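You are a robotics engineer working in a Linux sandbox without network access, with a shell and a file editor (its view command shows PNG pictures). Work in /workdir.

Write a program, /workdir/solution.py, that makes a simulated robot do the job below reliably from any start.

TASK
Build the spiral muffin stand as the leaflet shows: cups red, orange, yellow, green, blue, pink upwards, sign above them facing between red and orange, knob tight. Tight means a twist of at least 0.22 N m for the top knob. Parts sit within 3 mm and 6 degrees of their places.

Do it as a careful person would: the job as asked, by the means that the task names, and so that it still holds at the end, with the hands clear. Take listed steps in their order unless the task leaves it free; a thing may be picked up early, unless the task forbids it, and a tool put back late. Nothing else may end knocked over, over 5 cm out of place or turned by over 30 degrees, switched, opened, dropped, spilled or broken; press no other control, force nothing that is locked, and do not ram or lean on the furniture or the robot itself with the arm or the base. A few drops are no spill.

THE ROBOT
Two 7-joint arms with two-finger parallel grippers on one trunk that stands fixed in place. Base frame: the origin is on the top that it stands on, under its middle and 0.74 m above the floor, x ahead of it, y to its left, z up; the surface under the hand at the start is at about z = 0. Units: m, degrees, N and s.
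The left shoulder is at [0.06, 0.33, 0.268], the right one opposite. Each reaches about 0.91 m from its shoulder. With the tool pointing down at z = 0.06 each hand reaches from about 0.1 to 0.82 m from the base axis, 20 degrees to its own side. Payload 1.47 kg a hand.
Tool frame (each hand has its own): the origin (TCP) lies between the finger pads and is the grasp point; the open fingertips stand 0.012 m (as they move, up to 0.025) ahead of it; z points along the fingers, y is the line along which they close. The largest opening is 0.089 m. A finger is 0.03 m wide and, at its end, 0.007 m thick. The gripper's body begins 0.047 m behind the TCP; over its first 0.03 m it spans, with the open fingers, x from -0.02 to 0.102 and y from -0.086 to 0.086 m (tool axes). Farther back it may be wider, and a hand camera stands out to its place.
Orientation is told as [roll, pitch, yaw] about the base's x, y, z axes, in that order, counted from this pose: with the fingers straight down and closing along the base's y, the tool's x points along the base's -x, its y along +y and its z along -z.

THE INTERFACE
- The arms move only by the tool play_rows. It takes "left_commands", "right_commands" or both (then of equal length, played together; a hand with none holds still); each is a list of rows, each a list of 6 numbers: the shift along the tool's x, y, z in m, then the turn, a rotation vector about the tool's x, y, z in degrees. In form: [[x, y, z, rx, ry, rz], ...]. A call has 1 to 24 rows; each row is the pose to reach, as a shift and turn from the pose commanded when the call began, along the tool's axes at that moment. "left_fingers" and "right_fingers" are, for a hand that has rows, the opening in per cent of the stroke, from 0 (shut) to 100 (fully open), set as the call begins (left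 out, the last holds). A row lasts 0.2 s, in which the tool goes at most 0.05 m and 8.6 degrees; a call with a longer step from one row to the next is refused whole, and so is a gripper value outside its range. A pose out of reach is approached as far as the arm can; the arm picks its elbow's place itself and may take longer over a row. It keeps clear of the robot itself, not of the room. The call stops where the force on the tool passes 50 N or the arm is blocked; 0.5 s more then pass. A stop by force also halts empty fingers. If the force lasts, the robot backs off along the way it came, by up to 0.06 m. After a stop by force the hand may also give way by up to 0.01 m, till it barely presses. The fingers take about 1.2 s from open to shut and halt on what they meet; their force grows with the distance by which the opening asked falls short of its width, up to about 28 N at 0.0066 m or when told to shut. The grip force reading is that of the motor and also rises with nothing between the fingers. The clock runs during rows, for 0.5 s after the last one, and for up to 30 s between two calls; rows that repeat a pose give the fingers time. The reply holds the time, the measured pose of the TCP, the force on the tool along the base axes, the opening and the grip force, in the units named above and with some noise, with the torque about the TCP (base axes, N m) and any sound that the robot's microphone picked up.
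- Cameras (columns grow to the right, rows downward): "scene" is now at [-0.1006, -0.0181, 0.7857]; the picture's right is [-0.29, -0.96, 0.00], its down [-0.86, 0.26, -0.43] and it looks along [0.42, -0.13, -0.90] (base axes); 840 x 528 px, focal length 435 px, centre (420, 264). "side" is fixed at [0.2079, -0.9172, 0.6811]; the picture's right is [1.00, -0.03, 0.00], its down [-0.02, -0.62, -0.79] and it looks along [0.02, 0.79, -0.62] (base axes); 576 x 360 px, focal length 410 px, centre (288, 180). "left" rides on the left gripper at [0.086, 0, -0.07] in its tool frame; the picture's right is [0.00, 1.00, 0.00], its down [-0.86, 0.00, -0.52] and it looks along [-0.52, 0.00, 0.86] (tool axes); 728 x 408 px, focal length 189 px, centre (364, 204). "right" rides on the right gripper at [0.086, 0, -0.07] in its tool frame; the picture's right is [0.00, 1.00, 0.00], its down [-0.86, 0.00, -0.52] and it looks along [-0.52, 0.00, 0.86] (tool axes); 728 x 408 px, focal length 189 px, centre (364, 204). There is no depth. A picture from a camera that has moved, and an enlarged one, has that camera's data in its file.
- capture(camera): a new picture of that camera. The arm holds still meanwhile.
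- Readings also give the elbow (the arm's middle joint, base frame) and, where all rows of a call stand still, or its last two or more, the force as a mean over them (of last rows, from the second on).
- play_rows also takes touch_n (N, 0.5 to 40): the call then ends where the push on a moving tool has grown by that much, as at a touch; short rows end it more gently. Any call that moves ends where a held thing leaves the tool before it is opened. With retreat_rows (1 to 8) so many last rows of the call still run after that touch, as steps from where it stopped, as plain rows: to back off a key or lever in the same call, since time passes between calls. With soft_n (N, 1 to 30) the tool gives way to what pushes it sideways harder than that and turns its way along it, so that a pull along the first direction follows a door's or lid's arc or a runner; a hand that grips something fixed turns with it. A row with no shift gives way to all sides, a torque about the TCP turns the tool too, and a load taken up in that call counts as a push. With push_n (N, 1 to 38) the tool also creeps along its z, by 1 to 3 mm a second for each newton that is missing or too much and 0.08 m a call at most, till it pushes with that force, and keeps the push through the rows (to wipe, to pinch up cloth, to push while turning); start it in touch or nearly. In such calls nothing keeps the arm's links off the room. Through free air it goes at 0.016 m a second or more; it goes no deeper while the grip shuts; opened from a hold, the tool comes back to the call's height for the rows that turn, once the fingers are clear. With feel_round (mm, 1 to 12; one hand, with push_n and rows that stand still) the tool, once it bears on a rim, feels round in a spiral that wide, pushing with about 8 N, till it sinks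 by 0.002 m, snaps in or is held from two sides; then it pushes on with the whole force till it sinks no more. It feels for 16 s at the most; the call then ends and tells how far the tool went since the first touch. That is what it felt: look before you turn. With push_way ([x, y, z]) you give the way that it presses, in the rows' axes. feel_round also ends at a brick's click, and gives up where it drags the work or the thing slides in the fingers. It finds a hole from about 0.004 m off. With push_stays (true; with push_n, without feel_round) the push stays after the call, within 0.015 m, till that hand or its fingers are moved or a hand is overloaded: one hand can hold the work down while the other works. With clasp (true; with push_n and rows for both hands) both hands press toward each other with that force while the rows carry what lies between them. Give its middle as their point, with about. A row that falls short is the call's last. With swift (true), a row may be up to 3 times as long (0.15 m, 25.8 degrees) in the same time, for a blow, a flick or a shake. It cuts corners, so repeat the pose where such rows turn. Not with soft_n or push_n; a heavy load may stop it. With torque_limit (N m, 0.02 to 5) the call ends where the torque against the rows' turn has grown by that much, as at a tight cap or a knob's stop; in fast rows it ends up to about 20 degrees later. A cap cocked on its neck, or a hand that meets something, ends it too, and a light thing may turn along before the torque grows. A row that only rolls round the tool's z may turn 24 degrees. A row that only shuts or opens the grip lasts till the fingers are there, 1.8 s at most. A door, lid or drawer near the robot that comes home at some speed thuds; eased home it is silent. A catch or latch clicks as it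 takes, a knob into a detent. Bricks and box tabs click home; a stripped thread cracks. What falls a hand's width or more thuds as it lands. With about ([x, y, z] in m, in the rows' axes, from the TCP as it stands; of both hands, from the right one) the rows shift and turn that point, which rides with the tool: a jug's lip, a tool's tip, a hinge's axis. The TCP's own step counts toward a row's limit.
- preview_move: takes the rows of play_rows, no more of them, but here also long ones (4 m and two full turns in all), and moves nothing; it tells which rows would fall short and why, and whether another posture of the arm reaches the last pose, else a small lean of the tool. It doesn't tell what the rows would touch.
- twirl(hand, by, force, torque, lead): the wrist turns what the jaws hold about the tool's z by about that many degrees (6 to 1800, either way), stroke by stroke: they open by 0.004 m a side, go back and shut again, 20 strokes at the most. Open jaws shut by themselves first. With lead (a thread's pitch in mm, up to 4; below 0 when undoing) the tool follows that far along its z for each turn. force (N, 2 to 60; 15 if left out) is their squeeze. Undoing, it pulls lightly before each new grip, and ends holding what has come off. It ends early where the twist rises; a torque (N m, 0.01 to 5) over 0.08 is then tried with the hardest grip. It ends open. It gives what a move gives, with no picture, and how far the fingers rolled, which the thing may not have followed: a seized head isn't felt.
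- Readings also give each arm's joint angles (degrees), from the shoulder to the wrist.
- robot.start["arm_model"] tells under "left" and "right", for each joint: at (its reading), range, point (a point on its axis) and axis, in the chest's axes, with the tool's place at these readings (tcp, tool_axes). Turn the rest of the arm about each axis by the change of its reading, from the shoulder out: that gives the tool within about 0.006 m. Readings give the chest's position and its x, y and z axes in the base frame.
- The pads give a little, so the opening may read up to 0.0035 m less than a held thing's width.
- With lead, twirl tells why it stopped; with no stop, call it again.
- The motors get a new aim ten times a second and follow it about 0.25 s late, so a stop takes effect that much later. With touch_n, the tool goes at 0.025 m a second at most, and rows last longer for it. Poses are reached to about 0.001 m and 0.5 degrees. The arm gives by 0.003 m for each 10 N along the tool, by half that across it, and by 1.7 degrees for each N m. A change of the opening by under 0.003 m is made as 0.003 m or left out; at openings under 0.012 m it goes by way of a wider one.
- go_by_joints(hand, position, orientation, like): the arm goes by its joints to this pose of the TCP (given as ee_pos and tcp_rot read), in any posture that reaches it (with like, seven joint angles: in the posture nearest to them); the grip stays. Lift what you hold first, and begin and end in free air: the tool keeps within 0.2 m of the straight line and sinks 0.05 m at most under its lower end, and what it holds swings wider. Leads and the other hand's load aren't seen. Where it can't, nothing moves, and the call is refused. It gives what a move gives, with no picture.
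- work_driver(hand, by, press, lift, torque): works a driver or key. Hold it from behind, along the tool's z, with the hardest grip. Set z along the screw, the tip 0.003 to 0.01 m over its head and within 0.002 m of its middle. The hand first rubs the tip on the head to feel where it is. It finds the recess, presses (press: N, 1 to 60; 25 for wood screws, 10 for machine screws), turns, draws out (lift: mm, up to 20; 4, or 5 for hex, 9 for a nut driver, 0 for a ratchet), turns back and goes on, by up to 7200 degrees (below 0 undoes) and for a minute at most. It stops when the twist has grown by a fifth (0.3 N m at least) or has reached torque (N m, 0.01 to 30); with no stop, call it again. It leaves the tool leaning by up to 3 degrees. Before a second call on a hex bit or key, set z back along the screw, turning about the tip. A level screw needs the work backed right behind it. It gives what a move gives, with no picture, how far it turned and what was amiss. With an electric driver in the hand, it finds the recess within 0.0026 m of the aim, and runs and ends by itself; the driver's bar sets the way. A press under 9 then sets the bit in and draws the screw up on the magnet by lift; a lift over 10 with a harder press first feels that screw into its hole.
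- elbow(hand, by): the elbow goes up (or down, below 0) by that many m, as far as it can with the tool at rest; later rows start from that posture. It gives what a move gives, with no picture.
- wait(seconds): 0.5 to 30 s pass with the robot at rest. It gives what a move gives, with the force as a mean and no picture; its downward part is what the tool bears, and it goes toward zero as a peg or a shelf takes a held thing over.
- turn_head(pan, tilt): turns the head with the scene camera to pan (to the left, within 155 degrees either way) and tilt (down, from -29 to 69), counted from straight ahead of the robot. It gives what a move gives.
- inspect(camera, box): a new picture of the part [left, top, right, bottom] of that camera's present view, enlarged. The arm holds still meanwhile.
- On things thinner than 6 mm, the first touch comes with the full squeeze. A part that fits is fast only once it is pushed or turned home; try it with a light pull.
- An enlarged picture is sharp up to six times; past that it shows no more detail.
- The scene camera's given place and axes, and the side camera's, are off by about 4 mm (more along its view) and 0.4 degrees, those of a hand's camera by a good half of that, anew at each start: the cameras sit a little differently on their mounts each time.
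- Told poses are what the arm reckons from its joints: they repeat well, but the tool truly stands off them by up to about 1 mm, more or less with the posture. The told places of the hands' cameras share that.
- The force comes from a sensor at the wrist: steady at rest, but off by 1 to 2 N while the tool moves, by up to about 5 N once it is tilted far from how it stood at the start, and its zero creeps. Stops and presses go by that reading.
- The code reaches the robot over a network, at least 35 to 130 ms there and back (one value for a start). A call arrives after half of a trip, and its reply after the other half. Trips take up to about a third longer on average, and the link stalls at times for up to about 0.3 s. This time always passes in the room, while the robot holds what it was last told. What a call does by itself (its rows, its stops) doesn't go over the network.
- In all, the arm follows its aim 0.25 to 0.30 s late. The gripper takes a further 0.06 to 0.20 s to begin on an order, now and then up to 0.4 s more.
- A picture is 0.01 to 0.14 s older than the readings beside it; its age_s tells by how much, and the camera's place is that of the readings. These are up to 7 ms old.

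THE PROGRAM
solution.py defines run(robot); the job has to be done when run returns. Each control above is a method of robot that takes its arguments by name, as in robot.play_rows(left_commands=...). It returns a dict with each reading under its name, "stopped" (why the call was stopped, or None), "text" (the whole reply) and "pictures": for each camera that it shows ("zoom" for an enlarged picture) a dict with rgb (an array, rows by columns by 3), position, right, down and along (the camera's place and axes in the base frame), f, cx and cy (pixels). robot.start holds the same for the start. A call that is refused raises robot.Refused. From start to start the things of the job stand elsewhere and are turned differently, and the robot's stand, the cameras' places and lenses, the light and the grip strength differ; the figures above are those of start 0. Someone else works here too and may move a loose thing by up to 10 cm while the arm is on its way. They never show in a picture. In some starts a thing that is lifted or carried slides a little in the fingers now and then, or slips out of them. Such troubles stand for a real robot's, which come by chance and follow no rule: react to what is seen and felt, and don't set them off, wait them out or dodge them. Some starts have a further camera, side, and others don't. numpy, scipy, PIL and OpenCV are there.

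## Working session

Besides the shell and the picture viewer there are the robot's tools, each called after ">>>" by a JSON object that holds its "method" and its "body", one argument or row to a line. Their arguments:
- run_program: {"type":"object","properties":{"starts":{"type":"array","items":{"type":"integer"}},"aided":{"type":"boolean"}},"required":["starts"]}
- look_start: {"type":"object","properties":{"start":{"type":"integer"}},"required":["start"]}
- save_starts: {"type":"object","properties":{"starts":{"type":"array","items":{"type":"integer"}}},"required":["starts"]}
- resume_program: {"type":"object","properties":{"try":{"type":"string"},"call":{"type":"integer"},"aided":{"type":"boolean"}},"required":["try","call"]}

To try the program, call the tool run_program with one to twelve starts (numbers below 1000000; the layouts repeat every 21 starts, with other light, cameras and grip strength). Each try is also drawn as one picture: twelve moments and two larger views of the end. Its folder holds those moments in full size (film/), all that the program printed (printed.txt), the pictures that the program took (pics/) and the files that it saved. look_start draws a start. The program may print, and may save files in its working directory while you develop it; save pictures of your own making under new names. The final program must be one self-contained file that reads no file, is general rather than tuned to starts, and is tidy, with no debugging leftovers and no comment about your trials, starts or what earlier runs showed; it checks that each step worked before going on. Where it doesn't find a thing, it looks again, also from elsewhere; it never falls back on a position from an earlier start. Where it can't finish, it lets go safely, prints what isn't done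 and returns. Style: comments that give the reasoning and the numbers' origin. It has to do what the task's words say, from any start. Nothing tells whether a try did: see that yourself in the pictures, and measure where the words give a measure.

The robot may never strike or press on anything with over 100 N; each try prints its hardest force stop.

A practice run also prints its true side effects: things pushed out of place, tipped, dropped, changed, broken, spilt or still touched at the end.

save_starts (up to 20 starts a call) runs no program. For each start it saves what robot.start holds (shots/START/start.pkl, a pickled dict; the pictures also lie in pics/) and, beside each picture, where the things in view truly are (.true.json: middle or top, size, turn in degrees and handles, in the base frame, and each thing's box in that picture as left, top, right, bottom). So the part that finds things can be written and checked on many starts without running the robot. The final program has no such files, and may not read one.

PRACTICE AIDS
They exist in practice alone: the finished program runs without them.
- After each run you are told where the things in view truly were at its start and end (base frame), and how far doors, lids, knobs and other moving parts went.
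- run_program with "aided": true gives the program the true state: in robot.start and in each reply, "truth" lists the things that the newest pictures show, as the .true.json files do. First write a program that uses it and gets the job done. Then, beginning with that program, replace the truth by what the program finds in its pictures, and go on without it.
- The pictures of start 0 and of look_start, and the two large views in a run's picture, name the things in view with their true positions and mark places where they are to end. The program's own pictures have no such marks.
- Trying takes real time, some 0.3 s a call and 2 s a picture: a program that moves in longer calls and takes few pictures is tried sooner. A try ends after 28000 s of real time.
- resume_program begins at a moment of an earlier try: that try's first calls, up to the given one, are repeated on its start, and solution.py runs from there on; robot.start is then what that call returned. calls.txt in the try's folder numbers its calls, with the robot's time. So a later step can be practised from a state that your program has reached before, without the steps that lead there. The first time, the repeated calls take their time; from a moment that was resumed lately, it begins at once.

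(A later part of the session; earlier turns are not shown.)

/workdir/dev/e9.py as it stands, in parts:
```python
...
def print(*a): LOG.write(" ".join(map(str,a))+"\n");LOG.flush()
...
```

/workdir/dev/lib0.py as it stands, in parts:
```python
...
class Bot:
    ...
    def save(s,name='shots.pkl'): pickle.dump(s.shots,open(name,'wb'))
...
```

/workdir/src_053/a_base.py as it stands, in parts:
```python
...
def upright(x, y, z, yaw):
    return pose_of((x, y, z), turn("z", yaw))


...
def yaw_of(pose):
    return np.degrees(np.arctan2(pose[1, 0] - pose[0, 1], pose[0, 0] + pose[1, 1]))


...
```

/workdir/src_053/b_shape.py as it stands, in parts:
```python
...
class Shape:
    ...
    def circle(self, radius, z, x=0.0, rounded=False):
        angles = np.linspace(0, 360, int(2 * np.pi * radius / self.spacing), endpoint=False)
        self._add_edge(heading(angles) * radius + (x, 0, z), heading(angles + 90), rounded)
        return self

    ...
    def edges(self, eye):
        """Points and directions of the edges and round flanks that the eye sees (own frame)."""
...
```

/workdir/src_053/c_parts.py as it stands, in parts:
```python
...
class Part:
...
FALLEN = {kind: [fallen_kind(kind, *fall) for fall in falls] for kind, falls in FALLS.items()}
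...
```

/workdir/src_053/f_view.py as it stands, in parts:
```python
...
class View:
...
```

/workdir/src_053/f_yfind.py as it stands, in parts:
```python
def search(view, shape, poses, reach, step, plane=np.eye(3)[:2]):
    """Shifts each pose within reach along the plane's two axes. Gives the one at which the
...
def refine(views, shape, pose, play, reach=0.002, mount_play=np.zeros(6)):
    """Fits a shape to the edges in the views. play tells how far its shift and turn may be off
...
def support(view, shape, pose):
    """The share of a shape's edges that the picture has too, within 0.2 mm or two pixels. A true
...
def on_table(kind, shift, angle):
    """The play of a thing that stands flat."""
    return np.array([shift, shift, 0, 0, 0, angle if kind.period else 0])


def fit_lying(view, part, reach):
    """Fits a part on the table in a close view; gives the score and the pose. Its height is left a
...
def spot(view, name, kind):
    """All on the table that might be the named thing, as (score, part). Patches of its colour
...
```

View /tmp/k331.png

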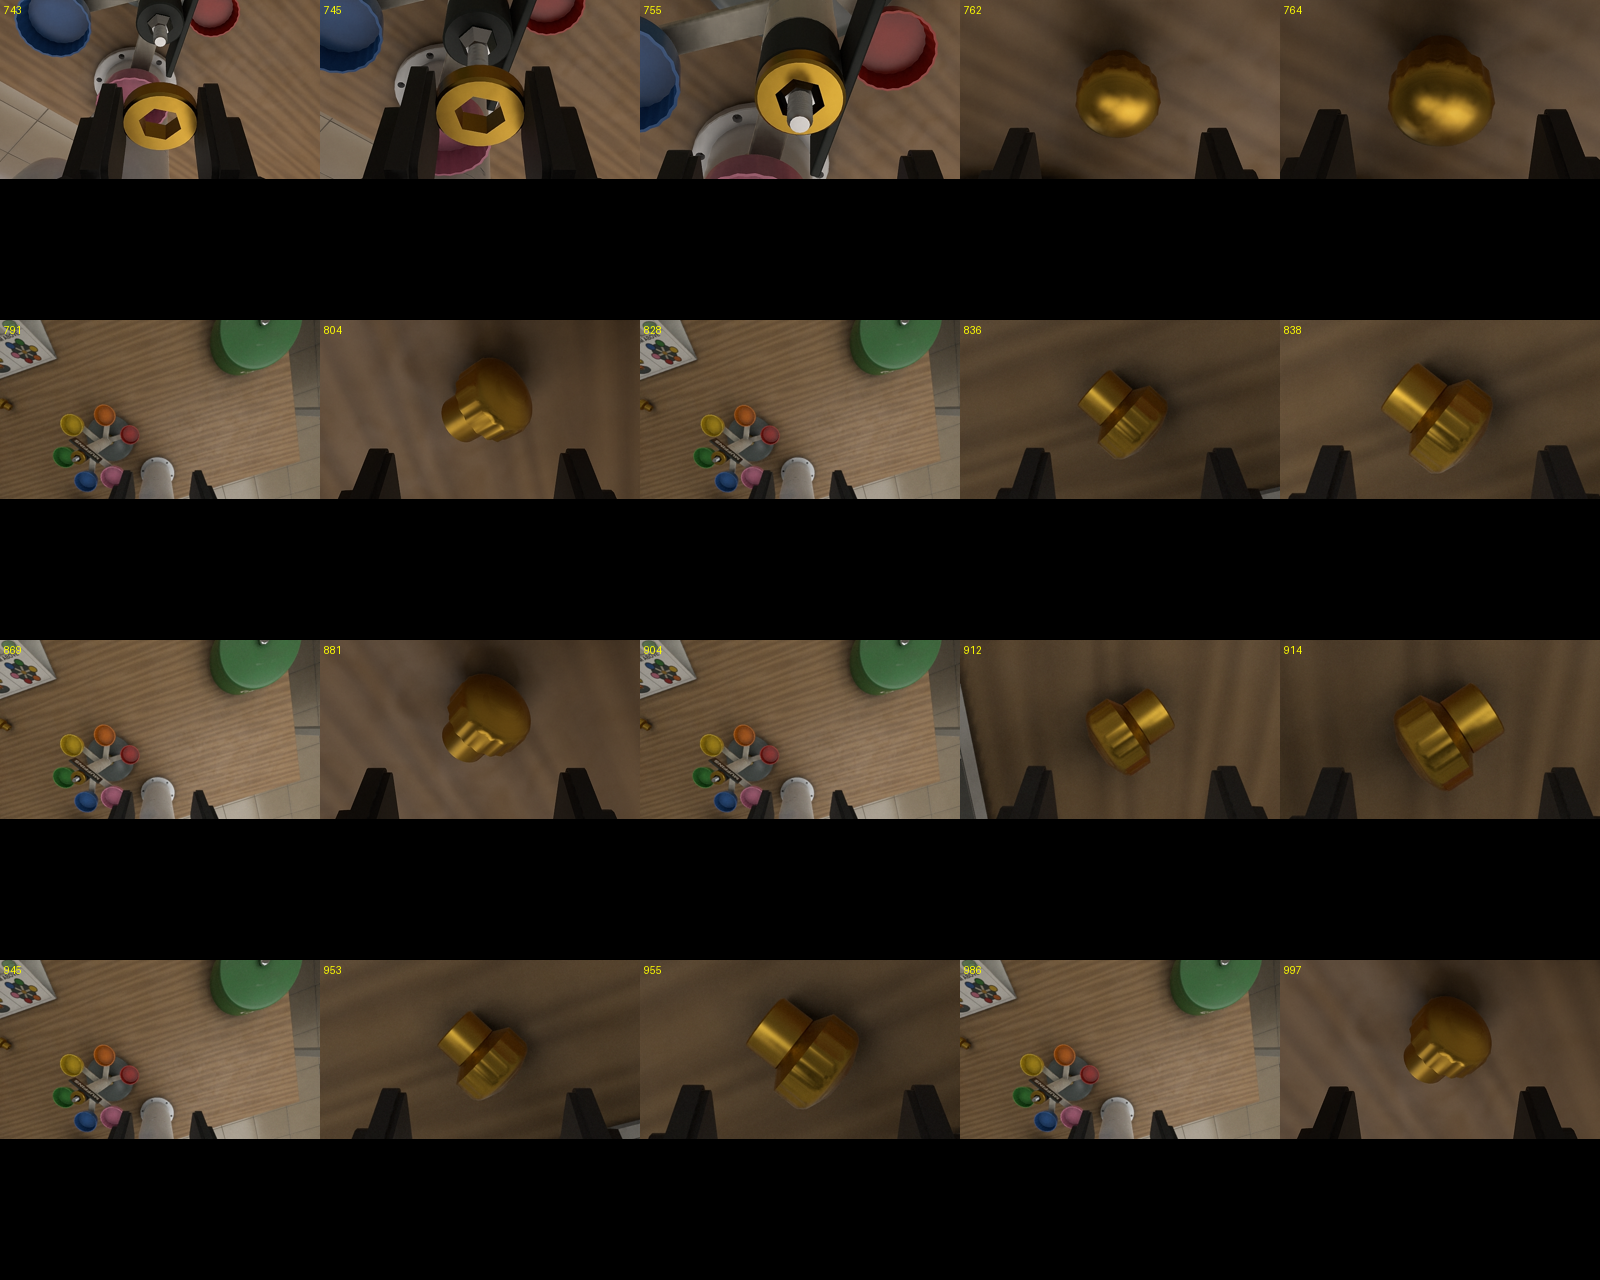

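```bash
cd /workdir && cat src/f_view.py src/g_rig.py | head -220; ls dev | head -80; cat runs/054_start331/pics/836_zoom.json; cat runs/054_start331/pics/783_zoom.json; cat build.py
```

```text
# ---------------------------------------------------------------------------------------------
# Pictures. Colours count as logarithms (lightness, red over green, yellow over blue) and against
# the table's wood, so that neither a camera's brightness nor its cast matters.
# ---------------------------------------------------------------------------------------------
MIX = np.float32([[1 / 3, 1 / 3, 1 / 3], [1, -1, 0], [0.5, 0.5, -1]])
TINTS = [  # medians of each material, some also under glare; brass counts as yellow
    ("wood", 0, 0, 0), ("cream", 0.55, -0.18, -0.29), ("grey", 0, -0.26, -0.39), ("black", -0.65, -0.27, -0.38),
    ("yellow", -0.1, 0.01, 0.55), ("yellow", -0.6, 0.17, 0.6), ("orange", -0.3, 0.36, 0.62),
    ("red", -0.2, 0.58, 0.04), ("red", 0, 0.36, -0.08), ("pink", 0.1, 0.28, -0.32),
    ("green", -0.3, -0.62, -0.15), ("green", 0, -0.47, -0.22), ("blue", 0, -0.45, -0.85)]
TINT_WEIGHTS = np.float32([0.35, 1.6, 1.0])  # shade changes lightness most, and red over green least


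def sample(image, pixels):
    """The image at a two-dimensional array of pixel positions."""
    return cv2.remap(image, pixels.astype(np.float32), None, cv2.INTER_LINEAR, borderMode=cv2.BORDER_REPLICATE)


class View:
    def __init__(self, picture, camera, mount=np.zeros(6), wood=None):
        self.camera, self.rgb = camera, picture["rgb"]
        self.smooth = cv2.GaussianBlur(self.rgb.astype(np.float32) + 10, (0, 0), 1.2)
        self.colours = cv2.transform(np.log(self.smooth), MIX)
        self.size = np.array(self.rgb.shape[1::-1])
        self.f, self.centre = picture["f"], np.array([picture["cx"], picture["cy"]]) - 0.5
        axes = np.c_[picture["right"], picture["down"], picture["along"]]
        self.told = pose_of(picture["position"], Rotation.from_matrix(axes).as_matrix())
        self.pose = self.told @ nudge(mount)
        self.blockers, self.balls = [], np.empty((0, 6))  # shapes with their poses; the robot's links
        self.tool, self.fields, self.sightings = None, {}, {}
        self.wood = self.find_wood() if wood is None else wood

    def from_tool(self):
        """A hand's view in its tool's frame, in which the fingers and their load stand still."""
        own = copy.copy(self)
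        own.pose, own.balls = inverse(self.tool) @ self.pose, self.balls[:0]
        own.blockers = [(shape, inverse(self.tool) @ pose) for shape, pose in self.blockers]
        return own

    def pixels(self, local):
        return self.centre + self.f * local[..., :2] / np.maximum(local[..., 2:], 1e-4)

    def project(self, points):
        return self.pixels(apply(inverse(self.pose), points))

    def scale(self, point):
        """Pixels to a metre at that point."""
        return self.f / max(apply(inverse(self.pose), point)[2], 0.02)

    def sees(self, points, blockers=()):
        pixels, eye = self.project(points), self.pose[:3, 3]
        seen = ((pixels > 3) & (pixels < self.size - 4)).all(1)
        for shape, pose in [*self.blockers, *blockers]:
            seen[seen] = ~shape.hides(apply(inverse(pose), points[seen]), apply(inverse(pose), eye))
        if len(self.balls):
            sight, centres = points[seen] - eye, self.balls[:, :3] - eye
            along, length = unit(sight) @ centres.T, np.linalg.norm(sight, axis=1, keepdims=True)
            crossed = (centres ** 2).sum(1) - along ** 2 < self.balls[:, 5] ** 2
            seen[seen] = ~(crossed & (along > 0) & (along < length)).any(1)
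        return seen

    def edges(self, shape, pose):
        """The shape's edge points in view (own frame), their pixels, and the edges' normals there."""
        points, tangents = shape.edges(apply(inverse(pose), self.pose[:3, 3]))
        seen = self.sees(apply(pose, points))
        points, tangents = points[seen], tangents[seen]
        pixels = self.project(apply(pose, points))
        along = unit(self.project(apply(pose, points + 1e-4 * tangents)) - pixels)
        return points, pixels, along[:, ::-1] * (-1, 1)

    def match(self, pixels, normals, reach):
        """Along each normal, within reach: the offset to the likeliest edge, and its steepness."""
        steps = np.arange(-reach - 2, reach + 3.0)
        across, aside = pixels[:, None] + steps[:, None] * normals[:, None], (normals[:, ::-1] * (2, -2))[:, None]
        profile = sum(sample(self.smooth, across + side * aside) for side in (-1, 0, 1))
        profile = profile / profile.mean(1, keepdims=True) @ MIX.T  # a logarithm would draw edges to their dark side
        slope = np.linalg.norm(profile[:, 2:] - profile[:, :-2], axis=2) / 2
        before, here, after, steps = slope[:, :-2], slope[:, 1:-1], slope[:, 2:], steps[2:-2]
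        worth = np.sqrt(here * (here >= before) * (here > after)) * np.exp(-0.7 * (steps / reach) ** 2)
        best = np.arange(len(worth)), worth.argmax(1)
        top = 0.5 * (before - after)[best] / np.minimum((before - 2 * here + after)[best], -1e-9)
        return steps[best[1]] + top.clip(-0.5, 0.5), here[best] * (worth[best] > 0)

    def field(self, shrink):
        """The picture's edges at a smaller size: for each pixel the cosine and sine of twice their
        direction, fading for slopes under 0.04 a pixel, which the wood's grain stays below."""
        if shrink not in self.fields:
            small = cv2.GaussianBlur(self.colours, (0, 0), 0.8 * shrink - 0.7)[::shrink, ::shrink]
            down, right = np.gradient(small, axis=(0, 1))
            twice = np.dstack([(right ** 2 - down ** 2).sum(2), 2 * (right * down).sum(2)])
            self.fields[shrink] = twice / ((right ** 2 + down ** 2).sum(2, keepdims=True) + 0.04 ** 2)
        return self.fields[shrink]

    def find_wood(self):
        """The colour of the table's middle, from what is brownish there."""
        grid = np.mgrid[0.1:0.5:0.01, -0.6:0.6:0.01, 0:1].reshape(3, -1).T
        colours = sample(self.colours, self.project(grid[self.sees(grid)])[None])[0]
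        return np.median(colours[(np.abs(colours[:, 1:] - (0.21, 0.42)) < (0.14, 0.25)).all(1)], 0)

    def tints(self):
        """Each pixel's material. The wood's sheen and shade are followed across the picture."""
        known = np.float32([tint[1:] for tint in TINTS])
        colours = self.colours - self.wood
        for _ in range(2):
            bare = np.exp(-(((colours * TINT_WEIGHTS)[::8, ::8] / 0.14) ** 2).sum(2, keepdims=True))
            drift = cv2.GaussianBlur(np.dstack([colours[::8, ::8] * bare, bare]), (0, 0), 5)
            colours = colours - cv2.resize(drift[..., :3] / (drift[..., 3:] + 0.03), tuple(self.size))
        nearest = (colours @ (known * TINT_WEIGHTS ** 2).T - ((known * TINT_WEIGHTS) ** 2).sum(1) / 2).argmax(2)
        return nearest.astype(np.uint8)

    def painted(self, paints, points):
        """For each point: 1 where the picture shows one of these materials."""
        table = np.float32([tint[0] in paints for tint in TINTS])
        pixels = self.project(points).round().astype(int)
        inside = ((pixels >= 0) & (pixels < self.size)).all(-1)
        columns, rows = np.moveaxis(pixels.clip(0, self.size - 1), -1, 0)
        return table[self.tints[rows, columns]] * inside

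    def shows(self, part):
        """The share of the part that is in view."""
        return self.sees(apply(part.pose, part.kind.shape.points[::5])).mean()


# ---------------------------------------------------------------------------------------------
# The robot's controls and readings, in terms of poses.
# ---------------------------------------------------------------------------------------------
EYE = (0.086, 0, -0.07)  # a hand camera's place in its tool frame, from the robot's data
STRAY = 0.025  # the links may lie this far from where they were planned: swings leave them 30 mm


class Trouble(Exception):
    """A step did not work out; it may be tried again in another way."""


class NoWay(Trouble):
    """The robot would not make a move, or no free way was found for it. Nothing was touched."""


class Rig:
    def __init__(self, robot):
        self.robot, self.state = robot, dict(robot.start)
        chest = np.array(robot.start["chest position"])
        self.arms = {hand: Arm(robot.start["arm_model"][hand], chest) for hand in HANDS}
        pictures = robot.start["pictures"]
        self.mounts = {camera: np.zeros(6) for camera in pictures}  # errors of the told places
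        self.drifts = {hand: np.zeros(3) for hand in HANDS}
        self.offsets = {hand: pictures[hand]["position"] - apply(self.tool(hand), EYE) for hand in HANDS}
        self.lenses = {camera: self.view_of(pictures[camera], camera) for camera in (*HANDS, "scene")}
        self.eyes = {hand: inverse(self.tool(hand)) @ self.lenses[hand].told for hand in HANDS}

    def call(self, control, **arguments):
        """Gives the reason why the call was stopped, or None."""
        try:
            self.state.update({"stopped": None, **getattr(self.robot, control)(**arguments)})
        except self.robot.Refused as refusal:
            raise NoWay(f"{control} was refused: {refusal}") from None
        return self.state["stopped"]

    def tool(self, hand):
        axes = turn("xyz", self.state[hand + "_tcp_rot"]) @ TOOL_DOWN
        return pose_of(self.state[hand + "_ee_pos"] + self.drifts[hand], axes)

    def view_of(self, picture, camera, wood=None):
        """A camera is fast on its hand, yet their told places disagree: by up to 2 mm that stay as they
        are, and are taken off the camera's, and by 0.5 mm that go with the posture, and are added to the tool's."""
        if camera in HANDS:
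            picture = {**picture, "position": picture["position"] - self.offsets[camera]}
            self.drifts[camera] += picture["position"] - apply(self.tool(camera), EYE)
        return View(picture, camera, self.mounts[camera], wood)

    def joints(self, hand):
        return np.array(self.state[hand + "_joint angles"])

    def width(self, hand):
        return self.state[hand + "_width"]

    def opening(self, hand):
        return round(self.width(hand), 3)

    def force(self, hand):
        return np.array(self.state[hand + "_wrist_force"])

    def rows(self, hand, target, step):
        """A straight line of rows. They count from the commanded pose; reckoning them from the
        measured one takes out the arm's steady error."""
        change = change_of(inverse(self.tool(hand)) @ target)
        count = int(np.ceil(max(np.linalg.norm(change[:3]) / step, np.linalg.norm(change[3:]) / 6, 1e-6)))
        return np.linspace(0, change, min(count, 23) + 1)[1:].tolist()

    def glide(self, hand, target, step=0.025, **options):
        """A straight move. The arm follows 0.3 s late, so the last row is given twice."""
        rows = self.rows(hand, target, step)
        return self.call("play_rows", **{hand + "_commands": rows + rows[-1:]}, **options)

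    def reaches(self, hand, target):
        self.call("preview_move", **{hand + "_commands": self.rows(hand, target, 0.025)})
        return "fall short" not in self.state["text"]

    def jaws(self, hand, opening):
        share = min(100.0, 100 * opening / STROKE)
        self.call("play_rows", **{hand + "_commands": [[0.0] * 6], hand + "_fingers": share})

    def swing(self, hand, start, goal):
        """Goes straight in joint angles, in pieces so short that the tool's way is nearly straight
        too; a piece that the robot refuses is halved. Tells whether the arm took up the postures
        that were asked."""
        tools, span = self.arms[hand].frames(np.linspace(start, goal, 3))[:, 7], np.abs(goal - start).max()
        if np.linalg.norm(tools[1, :3, 3] - tools[::2, :3, 3].mean(0)) < 0.04 and span < 75:
            angles = Rotation.from_matrix(tools[2, :3, :3] @ TOOL_DOWN).as_euler("xyz", degrees=True)
            try:
                stop = self.call("go_by_joints", hand=hand, position=tools[2, :3, 3].tolist(),
                                 orientation=angles.tolist(), like=goal.tolist())
            except NoWay:
                trace("   REFUSED swing", hand, start.round(), goal.round())
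                if span < 15:
                    return False
            else:
a2.py
a3.py
a4.py
c1.py
c2.py
c3.py
c4.py
caps.py
cmp.py
data.py
dims.py
dims2.py
dims_head.py
dims_tail.py
e1.py
e2.py
e3.py
e4.py
e5.py
e6.py
e7.py
e8.py
e9.py
ed.py
fits.py
grid.py
h1.py
h10.py
h11.py
h12.py
h13.py
h14.py
h15.py
h16.py
h2.py
h3.py
h4.py
h5.py
h6.py
h7.py
h8.py
h9.py
held.py
hooks.py
k1.py
k2.py
k3.py
k4.py
k5.py
kin0.py
kin1.py
lay.py
lib0.py
load.py
map.py
mk.sh
off.py
ov.py
ov2.py
ov3.py
p1.py
p2.py
p3.py
peg.py
peg2.py
peg3.py
r1.py
rect.py
rep.sh
s1.py
s2.py
sg.py
showshots.py
solution_048_dev.py.txt
sv.py
sw.py
sw2.py
t1.py
t10.py
t11.py
{"position": [0.3841, 0.0898, 0.1621], "right": [0.36, 0.9329, 0.0024], "down": [0.8142, -0.3154, 0.4875], "along": [0.4556, -0.1736, -0.8732], "f": 887.5, "cx": 371.0, "cy": 187.6, "age_s": 0.027}{"position": [0.2696, 0.0203, 0.52], "right": [-0.345, -0.9386, 0.0015], "down": [-0.9017, 0.3319, 0.2772], "along": [-0.2607, 0.0943, -0.9608], "f": 337.2, "cx": 365.8, "cy": 302.9, "age_s": 0.014}import sys,glob,re
text=''.join(open(f).read() for f in sorted(glob.glob('/workdir/src/*.py')))
if sys.argv[1:2]==['final']:
    text=''.join(l for l in text.splitlines(True) if not re.match(r'\s*trace(_\w+)?\(',l))
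else:
    text+=open('/workdir/dev/hooks.py').read()+''.join(open(f).read() for f in sys.argv[2:])
compile(text,'solution.py','exec');open('/workdir/solution.py','w').write(text);print(text.count('\n'),'lines')
```

```bash
cd /workdir && mkdir -p /tmp/w && cat > /tmp/w/k.py <<'E'
import sys, json, numpy as np, cv2, time
sys.path.insert(0,'/workdir')
import importlib
S=importlib.import_module(sys.argv[1] if len(sys.argv)>1 else 'solution_053')
from PIL import Image
d='/workdir/runs/054_start331/pics/'
def view(n,wood=None):
    p=json.load(open(d+f'{n}_zoom.json')); p['rgb']=np.array(Image.open(d+f'{n}_zoom.png').convert('RGB'))
    for k in ('position','right','down','along'): p[k]=np.array(p[k])
    return S.View(p,'left',wood=wood)
far=view(783); far2=view(791)
kinds=[S.KNOB]+S.FALLEN[S.KNOB]
print('far')
for v in (far,far2):
  for i,k in enumerate(kinds):
    for sc,p in S.spot(v,'knob',k):
        if np.linalg.norm(p.pose[:2,3]-(0.44,0.04))<0.08: print(i,round(sc,2),p.pose[:3,3].round(4),round(S.yaw_of(p.pose)))
tiles=[]
for n in (804,836,838,912,914,881):
    v=view(n,far.wood)
    # centre of view on the table
    c=v.pose[:3,3]; r=v.pose[:3,:3]@np.r_[((v.size/2-v.centre)/v.f),1]; c=c+r*(0.015-c[2])/r[2]
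    row=[]
    for i,k in enumerate(kinds):
        t=time.time()
        poses=[S.upright(c[0],c[1],0,a) for a in (np.arange(0,360,8) if k.period else (0,))]
        sc,pose=S.search(v,k.shape,poses,0.016,0.001)
        pose=S.refine([v],k.shape,pose,S.on_table(k,0.003,5)+(0,0,0.001,0,0,0))[0]
        sup=S.support(v,k.shape,pose)
        print(n,i,'search',round(sc,2),'support',round(sup,2),pose[:3,3].round(4),round(S.yaw_of(pose)),round(time.time()-t,1))
        im=v.rgb.copy()
        for x,y in v.edges(k.shape,pose)[1]: cv2.circle(im,(int(x),int(y)),1,(0,255,255),-1)
        row.append(cv2.resize(im,(400,224)))
    tiles.append(np.hstack(row))
Image.fromarray(np.vstack(tiles)).save('/tmp/w/k.png')
E
python /tmp/w/k.py; cat src/b_shape.py
```

```text
far
0 0.66 [0.4579 0.0578 0.    ] 0
1 0.41 [0.4624 0.0559 0.    ] -45
2 0.56 [0.4646 0.0578 0.    ] -22
3 0.39 [0.4618 0.0592 0.    ] 0
0 0.24 [0.461  0.0503 0.    ] 0
1 0.66 [0.4611 0.056  0.    ] 77
2 0.37 [0.458  0.0523 0.    ] -149
3 0.45 [0.4612 0.0525 0.    ] 0
804 0 search 0.46 support 0.45 [0.4632 0.0598 0.    ] 0 0.0
804 1 search 0.54 support 0.41 [4.587e-01 5.620e-02 1.000e-04] -154 0.4
804 2 search 0.84 support 0.84 [0.4583 0.0555 0.0012] -150 0.4
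804 3 search 0.28 support 0.36 [4.658e-01 5.930e-02 1.000e-04] 0 0.0
836 0 search 0.37 support 0.31 [ 4.601e-01  6.060e-02 -1.000e-04] 0 0.0
836 1 search 0.4 support 0.42 [0.4682 0.0551 0.    ] -48 0.4
836 2 search 0.55 support 0.51 [ 0.4635  0.0569 -0.0006] -150 0.4
836 3 search 0.22 support 0.42 [ 0.4659  0.06   -0.0005] 0 0.0
838 0 search 0.38 support 0.32 [ 4.605e-01  6.100e-02 -2.000e-04] 0 0.0
838 1 search 0.43 support 0.35 [ 0.4677  0.0552 -0.    ] -48 0.4
838 2 search 0.55 support 0.68 [ 0.4639  0.0566 -0.0007] -149 0.4
838 3 search 0.23 support 0.34 [4.66e-01 6.00e-02 3.00e-04] 0 0.0
912 0 search 0.45 support 0.43 [4.623e-01 5.650e-02 1.000e-04] 0 0.0
912 1 search 0.43 support 0.43 [ 0.4621  0.0648 -0.    ] 105 0.4
912 2 search 0.56 support 0.7 [ 0.4609  0.0605 -0.0005] -153 0.4
912 3 search 0.22 support 0.41 [4.626e-01 5.890e-02 2.000e-04] 0 0.0
914 0 search 0.43 support 0.41 [4.623e-01 5.640e-02 1.000e-04] 0 0.0
914 1 search 0.44 support 0.34 [ 4.621e-01  6.510e-02 -4.000e-04] 106 0.4
914 2 search 0.56 support 0.42 [4.643e-01 6.530e-02 3.000e-04] 88 0.4
914 3 search 0.21 support 0.32 [4.652e-01 5.950e-02 3.000e-04] 0 0.0
881 0 search 0.49 support 0.32 [ 0.4666  0.0616 -0.0008] 0 0.0
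881 1 search 0.58 support 0.51 [ 4.607e-01  5.810e-02 -4.000e-04] -160 0.4
881 2 search 0.81 support 0.82 [0.4602 0.0573 0.0012] -153 0.4
881 3 search 0.33 support 0.39 [ 0.4656  0.0576 -0.    ] 0 0.0

# ---------------------------------------------------------------------------------------------
# Shapes: the edges that a camera can see of a thing, and the convex solids that hide them.
# ---------------------------------------------------------------------------------------------
class Shape:
    """A thing in its own frame, built from convex solids. Sizes are given in millimetres."""

    def __init__(self, spacing=1.5):
        self.spacing = spacing
        self.points, self.tangents = np.empty((0, 3)), np.empty((0, 3))
        self.planes, self.firsts = np.empty((0, 4)), []  # all solids' faces, and each solid's first
        self.cones, self.rounded = [], np.empty(0, bool)

    def _add_edge(self, points, tangents, rounded=False):
        self.points = np.r_[self.points, points / 1000]
        self.rounded = np.r_[self.rounded, np.full(len(points), rounded)]
        self.tangents = np.r_[self.tangents, unit(tangents)]

    def _add_solid(self, corners):
        planes = np.unique(ConvexHull(corners / 1000).equations.round(7), axis=0)
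        planes[:, 3] += 0.00012  # a little smaller, so that a solid does not hide its own edges
        self.firsts.append(len(self.planes))
        self.planes = np.r_[self.planes, planes]

    def line(self, a, b):
        count = int(np.linalg.norm(b - a) / self.spacing)
        share = (np.arange(count)[:, None] + 0.5) / max(count, 1)
        self._add_edge(a + share * (b - a), np.tile(b - a, (count, 1)))
        return self

    def outline(self, corners):
        for a, b in zip(corners, np.roll(corners, 1, 0)):
            self.line(a, b)
        return self

    def circle(self, radius, z, x=0.0, rounded=False):
        angles = np.linspace(0, 360, int(2 * np.pi * radius / self.spacing), endpoint=False)
        self._add_edge(heading(angles) * radius + (x, 0, z), heading(angles + 90), rounded)
        return self

    def turned(self, profile, x=0.0, dome=np.inf):
        """A convex solid of revolution from its (radius, height) corners, lowest first. Corners
        higher than dome are rounded: they show only as part of the outline."""
        ring = heading(np.arange(0, 360, 15.0))
        self._add_solid(np.concatenate([ring * radius + (x, 0, z) for radius, z in profile]))
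        for radius, z in profile:
            self.circle(radius, z, x, z > dome)
        self.cones += [np.r_[x, low, high] / 1000 for low, high in zip(profile, profile[1:])]
        return self

    def prism(self, low, high):
        self._add_solid(np.r_[low, high])
        for a, b in zip(low, high):
            self.line(a, b)
        return self.outline(low).outline(high)

    def box(self, xs, ys, zs):
        plan = [(xs[0], ys[0]), (xs[1], ys[0]), (xs[1], ys[1]), (xs[0], ys[1])]
        return self.prism(*(np.c_[plan, np.full(4, float(z))] for z in zs))

    def hides(self, points, eye):
        """Which points lie behind or inside this thing, seen from the eye (own frame)."""
        start = self.planes[:, :3] @ points.T + self.planes[:, 3:]
        slope = (self.planes @ np.r_[eye, 1])[:, None] - start
        crossing = -start / np.where(np.abs(slope) < 1e-12, 1e-12, slope)
        enters = np.maximum.reduceat(np.where(slope < 0, crossing, 0), self.firsts)
        leaves = np.minimum.reduceat(np.where(slope >= 0, crossing, 1), self.firsts)
        return (enters.clip(0) < leaves.clip(None, 1)).any(0)

    def edges(self, eye):
        """Points and directions of the edges and round flanks that the eye sees (own frame)."""
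        soft, shown = self.points[self.rounded], ~self.rounded
        if len(soft):
            shown[self.rounded] = ~self.hides(soft + 0.005 * unit(soft - eye), eye)
        points, tangents = [self.points[shown]], [self.tangents[shown]]
        for x, r0, z0, r1, z1 in self.cones:
            count = int(1000 * np.hypot(r1 - r0, z1 - z0) / self.spacing)
            reach = max(np.hypot(eye[0] - x, eye[1]), 1e-9)
            # The sight line grazes a cone where its radius, carried on to the eye's height,
            # is the eye's distance from the axis times the cosine of the angle between them.
            cosine = (r0 + (r1 - r0) * (eye[2] - z0) / (z1 - z0)) / reach
            for side in (-1, 1) if count and abs(cosine) < 1 else ():
                out = heading(np.degrees(np.arctan2(eye[1], eye[0] - x) + side * np.arccos(cosine)))
                a, b = out * r0 + (x, 0, z0), out * r1 + (x, 0, z1)
                points.append(a + (np.arange(count)[:, None] + 0.5) / count * (b - a))
                tangents.append(np.tile(unit(b - a), (count, 1)))
        points, tangents = np.concatenate(points), np.concatenate(tangents)
        seen = ~self.hides(points, eye)
        return points[seen], tangents[seen]


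def hexagon(across_flats, z, yaw=0.0):
    """Corners of a hexagon with a flat facing along yaw."""
    return heading(np.arange(30, 390, 60.0) + yaw) * across_flats / np.sqrt(3) + (0, 0, z)
```

View /tmp/w/k.png

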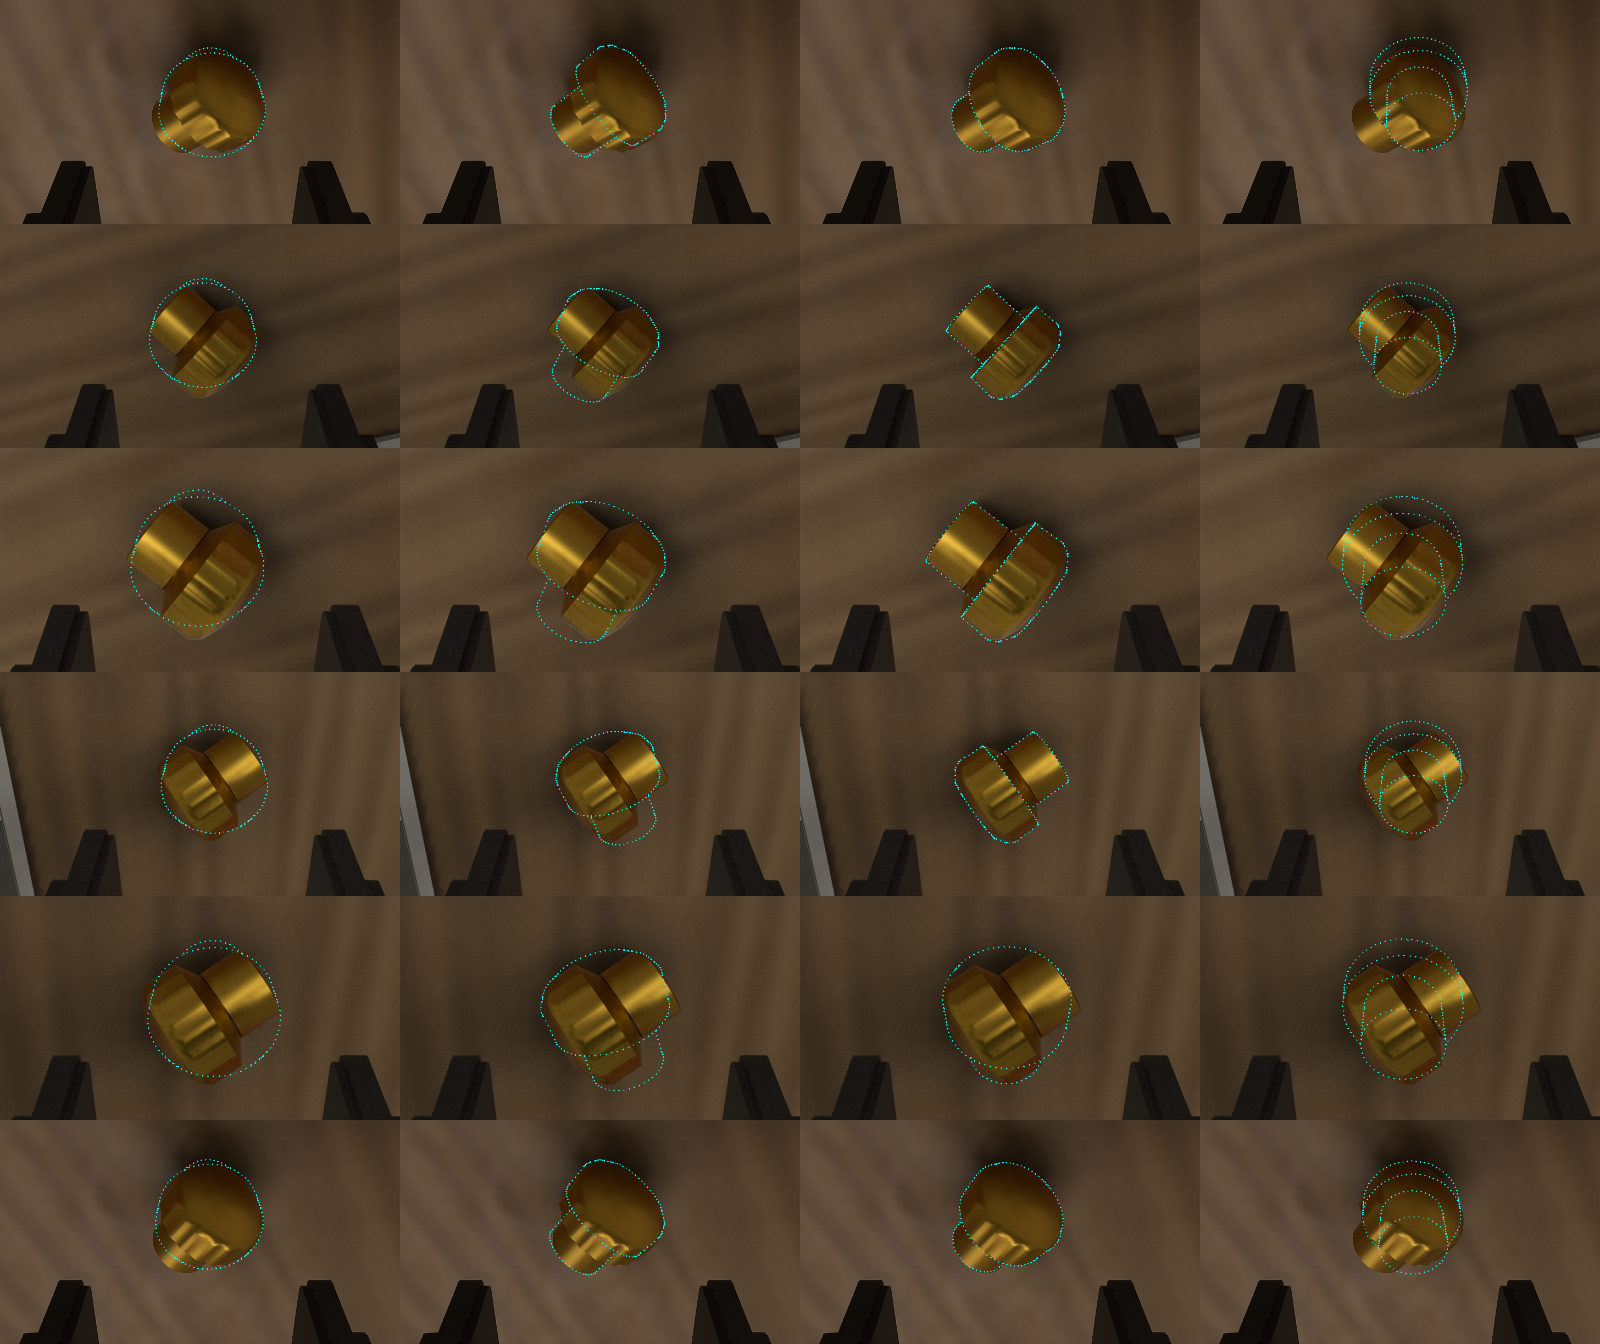

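```bash
cd /workdir && cat dev/hooks.py | head -150; ls dev | tail -30; grep -l "fallen\|lies on\|tipped" runs/05*/printed.txt | head; nproc
```

```text
import pickle, time, traceback
_LOG = open("log.txt", "w"); _S = {"rig": None, "truth": {}, "n": 0, "t0": time.time()}
def _fmt(a):
    if isinstance(a, np.ndarray):
        if a.shape == (4, 4): return "<%.1f %.1f %.1f y%.1f l%.1f>" % (*a[:3, 3] * 1000, yaw_of(a), lean_of(a))
        if a.shape == (6,): return "[%.2f %.2f %.2f mm %.2f %.2f %.2f]" % (*a[:3] * 1000, *a[3:])
        return "[" + " ".join("%.4g" % x for x in a.ravel().round(4)) + "]"
    return "%.4g" % a if isinstance(a, (float, np.floating)) else str(a)
def trace(*a):
    r = _S["rig"]; _LOG.write("%6.1f #%d %s\n" % (r.state["time"] if r else 0, _S.get("calls", 0), " ".join(map(_fmt, a)))); _LOG.flush()
def trace_fit(tag, views, shape, pose):
    for v in views:
        im = v.rgb[..., ::-1].copy()
        for u in v.edges(shape, pose)[1]: cv2.circle(im, (int(round(u[0] * 4)), int(round(u[1] * 4))), 4, (0, 255, 0), -1, cv2.LINE_AA, 2)
        _S["n"] += 1; cv2.putText(im, "%d %s" % (_S["n"], tag), (3, 16), 0, .6, (0, 255, 255), 2); cv2.imwrite("fit%03d.jpg" % _S["n"], im, [1, 88])
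    keep = [dict(rgb=cv2.imencode(".png", v.rgb)[1], f=v.f, centre=v.centre, told=v.told, pose=v.pose, wood=v.wood, camera=v.camera, balls=v.balls,
                 blockers=[(_name_of(s), p) for s, p in v.blockers]) for v in views]
    members = [(_name_of(s), p) for s, p in getattr(shape, "members", [(shape, np.eye(4))])]
    pickle.dump(dict(tag=tag, views=keep, members=members, pose=pose, truth=_S["rig"].state.get("truth")), open("fit%03d.pkl" % _S["n"], "wb"))
def _name_of(shape):
    for n, k in {**KIT, "post": POST}.items():
        if k.shape is shape: return n
        for i, f in enumerate(FALLEN.get(k, ())):
            if f.shape is shape: return ("fallen", n, i)
    return ("hand", [o for o in np.arange(0, 91) / 1000 if _S["hands"].get(round(o, 3)) is shape])
_S["hands"] = {}
_hand_shape = hand_shape
def hand_shape(o):
    _S["hands"][round(o, 3)] = _hand_shape(o); return _hand_shape(o)
def trace_stock(found, names, views):
    miss = list(names); [miss.remove(p.name) for p in found]; E = []
    for p in found:
        c = [t for t in _S["truth"].values() if p.name in t["name"]]
        if c: E.append(min(np.linalg.norm(np.array(t["centre"][:2]) - apply(p.pose, (0.0415 if p.name == "arm" else 0, 0, 0))[:2]) for t in c) * 1000)
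    trace("stock", len(views), "views; missing", miss, "errors", np.round(E, 1), "fallen", [(p.name, FALLEN[KIT[p.name]].index(p.kind), _fmt(p.pose)) for p in found if p.kind.fallen])
    for v in views:
        im = v.rgb[..., ::-1].copy()
        for p in found:
            for u in v.edges(p.kind.shape, p.pose)[1][::3]: cv2.circle(im, (int(round(u[0] * 4)), int(round(u[1] * 4))), 2, (0, 255, 0), -1, cv2.LINE_AA, 2)
        _S["n"] += 1; cv2.putText(im, "%d stock" % _S["n"], (3, 16), 0, .6, (0, 255, 255), 2); cv2.imwrite("fit%03d.jpg" % _S["n"], im, [1, 88])
_call = Rig.call
def _logged_call(self, control, **arguments):
    _S["rig"] = self; _S["calls"] = _S.get("calls", 0) + 1
    stop = _call(self, control, **arguments)
    if control in ("capture", "inspect"):
        for t in self.state.get("truth") or []: _S["truth"][(t["name"], tuple(np.round(t["centre"], 2)))] = t
    if stop and "as much as was asked" not in stop: trace("   STOP", control, stop)
    if "sound" in self.state and self.state["sound"]: trace("   SOUND", self.state.pop("sound"))
    return stop
Rig.call = _logged_call
_run = run
def run(robot):
    try: _run(robot)
    except Exception: trace(traceback.format_exc()); print("EXC", traceback.format_exc()[-300:])
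    trace("END real %.0f s" % (time.time() - _S["t0"]))
def truth_error(part, pose):
    L = [t for t in _S["rig"].state.get("truth") or [] if part.name.split()[0] in t["name"] and part.name.split()[-1] in t["name"]]
    if not L or part.kind.fallen: return ""
    k = part.kind; P = k.shape.points; c = apply(pose, (0.0415 if k is ARM else 0.00125 if k is SIGN else 0, 0, P[:, 2].max() / 2))
    t = min(L, key=lambda t: np.linalg.norm(t["centre"] - c)); d = (np.array(t["centre"]) - c) * 1000
    return "TRUE(%.1f %.1f %.1f y%.1f)" % (*d, wrap(t["yaw"] - 90 * (k is SIGN) - yaw_of(pose), k.period) if k.period else 0)
def trace_swing(hand, goal, actual):
    if np.abs(goal - actual).max() > 4: trace("   swing off", hand, goal.round(), actual.round())
def trace_watch(view, shape, old, pose, here, there, shown, rim):
    _S.setdefault("watch", []).append((here, there))
    if there > here + 0.05 or here < 0.3 or view.camera != "scene":
        trace("   watch", view.camera, here, there, shown, rim, (pose - old)[:2, 3]); trace_fit("watch", [view], shape, pose)
_run2 = run
def run(robot):
    _run2(robot); W = np.array(_S.get("watch", [(0, 0)])); trace("watch here min/med", W[:, 0].min(), np.median(W[:, 0]), "gain max", (W[:, 1] - W[:, 0]).max())
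_next_move = Planner.next_move
def _saved_move(self):
    r = self.rig
    pickle.dump(dict(parts=[(p.name, p.pose, self.stand.index(p) if p in self.stand else -1, FALLEN[KIT[p.name]].index(p.kind) if p.kind.fallen else -1) for p in self.room.parts], upset=self.upset, mounts=r.mounts, rests=self.room.rests, 
                     heights=self.room.heights, state={k: v for k, v in r.state.items() if k != "pictures"}, calibrated=self.calibrated), open("state%03d.pkl" % _S["calls"], "wb"))
    if not _S.get("saved"): _S["saved"] = 1; pickle.dump(dict(r.robot.start), open("start.pkl", "wb"))
    return _next_move(self)
Planner.next_move = _saved_move
def restore(robot, folder, call, cls=None):
    class Wrapped:
        start = pickle.load(open(folder + "/start.pkl", "rb"))
        def __getattr__(s, k): return getattr(robot, k)
    D = pickle.load(open(folder + "/state%03d.pkl" % call, "rb")); J = (cls or Job)(Wrapped()); K = {**KIT, "post": POST}
    J.rig.state.update(D["state"]); J.rig.mounts = D["mounts"]; J.room.rests = D["rests"]; J.calibrated = D["calibrated"]; J.room.set_clutter(D["heights"])
    J.upset = D.get("upset", set()); J.room.parts = [Part(d[0], K[d[0]] if len(d) < 4 or d[3] < 0 else FALLEN[K[d[0]]][d[3]], d[1]) for d in D["parts"]]; J.stand = [p for i, p in sorted((d[2], p) for d, p in zip(D["parts"], J.room.parts) if d[2] >= 0)]; J.todo = J.todo[len(J.stand) - 2:]
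    return J
p3.py
peg.py
peg2.py
peg3.py
r1.py
rect.py
rep.sh
s1.py
s2.py
sg.py
showshots.py
solution_048_dev.py.txt
sv.py
sw.py
sw2.py
t1.py
t10.py
t11.py
t2.py
t3.py
t4.py
t5.py
t6.py
t7.py
t8.py
t9.py
tags.py
vis0.py
x1.py
x2.py
2
```

```bash
cd /workdir && cat > /tmp/w/k2.py <<'E'
exec(open('/tmp/w/k.py').read().split("print('far')")[0])
for n in (762,764,804,836,838,912,914,881,953,955,997,1028,1030):
    v=view(n,far.wood)
    c=v.pose[:3,3]; r=v.pose[:3,:3]@np.r_[((v.size/2-v.centre)/v.f),1]; c=c+r*(0.015-c[2])/r[2]
    res=[];t=time.time()
    for i,k in enumerate(kinds):
        for a in (np.arange(0,360,12) if k.period else (0,)):
            sup,pose=S.fit_lying(v,S.Part('knob',k,S.upright(c[0],c[1],0,a)),0.012)
            sc=S.search(v,k.shape,[pose],0,0.001)[0]
            res.append((round(sup,2),round(sc,2),i,round(S.yaw_of(pose))))
    res.sort(reverse=True)
    good=[r for r in res if r[2]==2 and abs(r[3]+151)<20]; bad=[r for r in res if r not in good]
    f=lambda rs:[tuple(float(x) for x in r) for r in rs]
    print(n,round(time.time()-t,1),'good',f(good[:1]),'bad',f(bad[:3]),'bad by sum',f([max(bad,key=lambda r:r[0]+r[1])]))
E
python /tmp/w/k2.py
```

```text
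762 1.7 good [(0.51, 0.61, 2.0, -152.0)] bad [(0.89, 0.91, 0.0, 0.0), (0.54, 0.63, 2.0, -123.0), (0.54, 0.59, 2.0, -109.0)] bad by sum [(0.89, 0.91, 0.0, 0.0)]
764 1.6 good [(0.46, 0.6, 2.0, -159.0)] bad [(0.8, 0.89, 0.0, 0.0), (0.54, 0.56, 1.0, -148.0), (0.5, 0.63, 2.0, -121.0)] bad by sum [(0.8, 0.89, 0.0, 0.0)]
804 1.7 good [(0.87, 0.86, 2.0, -150.0)] bad [(0.49, 0.38, 2.0, -115.0), (0.48, 0.46, 2.0, -127.0), (0.48, 0.35, 2.0, -73.0)] bad by sum [(0.43, 0.57, 1.0, -157.0)]
836 1.8 good [(0.75, 0.6, 2.0, -148.0)] bad [(0.56, 0.5, 2.0, -25.0), (0.48, 0.29, 2.0, 79.0), (0.48, 0.2, 2.0, 118.0)] bad by sum [(0.56, 0.5, 2.0, -25.0)]
838 1.9 good [(0.68, 0.55, 2.0, -149.0)] bad [(0.49, 0.52, 2.0, -29.0), (0.45, 0.26, 2.0, 92.0), (0.45, 0.22, 2.0, 110.0)] bad by sum [(0.49, 0.52, 2.0, -29.0)]
912 1.9 good [(0.7, 0.55, 2.0, -153.0)] bad [(0.56, 0.53, 2.0, 89.0), (0.55, 0.53, 2.0, 89.0), (0.47, 0.41, 2.0, 118.0)] bad by sum [(0.56, 0.53, 2.0, 89.0)]
914 1.9 good [(0.61, 0.55, 2.0, -153.0)] bad [(0.56, 0.56, 2.0, 90.0), (0.44, 0.32, 2.0, 145.0), (0.43, 0.41, 1.0, 114.0)] bad by sum [(0.56, 0.56, 2.0, 90.0)]
881 1.8 good [(0.83, 0.84, 2.0, -152.0)] bad [(0.51, 0.62, 1.0, -160.0), (0.48, 0.37, 2.0, -68.0), (0.48, 0.35, 2.0, -40.0)] bad by sum [(0.51, 0.62, 1.0, -160.0)]
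953 1.9 good [(0.65, 0.56, 2.0, -151.0)] bad [(0.56, 0.51, 2.0, -29.0), (0.52, 0.5, 2.0, -29.0), (0.52, 0.31, 2.0, 76.0)] bad by sum [(0.56, 0.51, 2.0, -29.0)]
955 1.8 good [(0.62, 0.55, 2.0, -152.0)] bad [(0.5, 0.54, 2.0, -31.0), (0.49, 0.52, 2.0, -29.0), (0.44, 0.3, 1.0, -153.0)] bad by sum [(0.5, 0.54, 2.0, -31.0)]
997 1.7 good [(0.86, 0.85, 2.0, -153.0)] bad [(0.48, 0.61, 1.0, -160.0), (0.48, 0.35, 2.0, -42.0), (0.46, 0.39, 2.0, -62.0)] bad by sum [(0.48, 0.61, 1.0, -160.0)]
1028 1.7 good [(0.64, 0.55, 2.0, -151.0)] bad [(0.52, 0.3, 2.0, 74.0), (0.52, 0.23, 1.0, 96.0), (0.49, 0.31, 2.0, 42.0)] bad by sum [(0.45, 0.47, 2.0, -29.0)]
1030 1.7 good [(0.69, 0.55, 2.0, -152.0)] bad [(0.49, 0.52, 2.0, -28.0), (0.49, 0.52, 2.0, -31.0), (0.49, 0.44, 2.0, -40.0)] bad by sum [(0.49, 0.52, 2.0, -28.0)]
```

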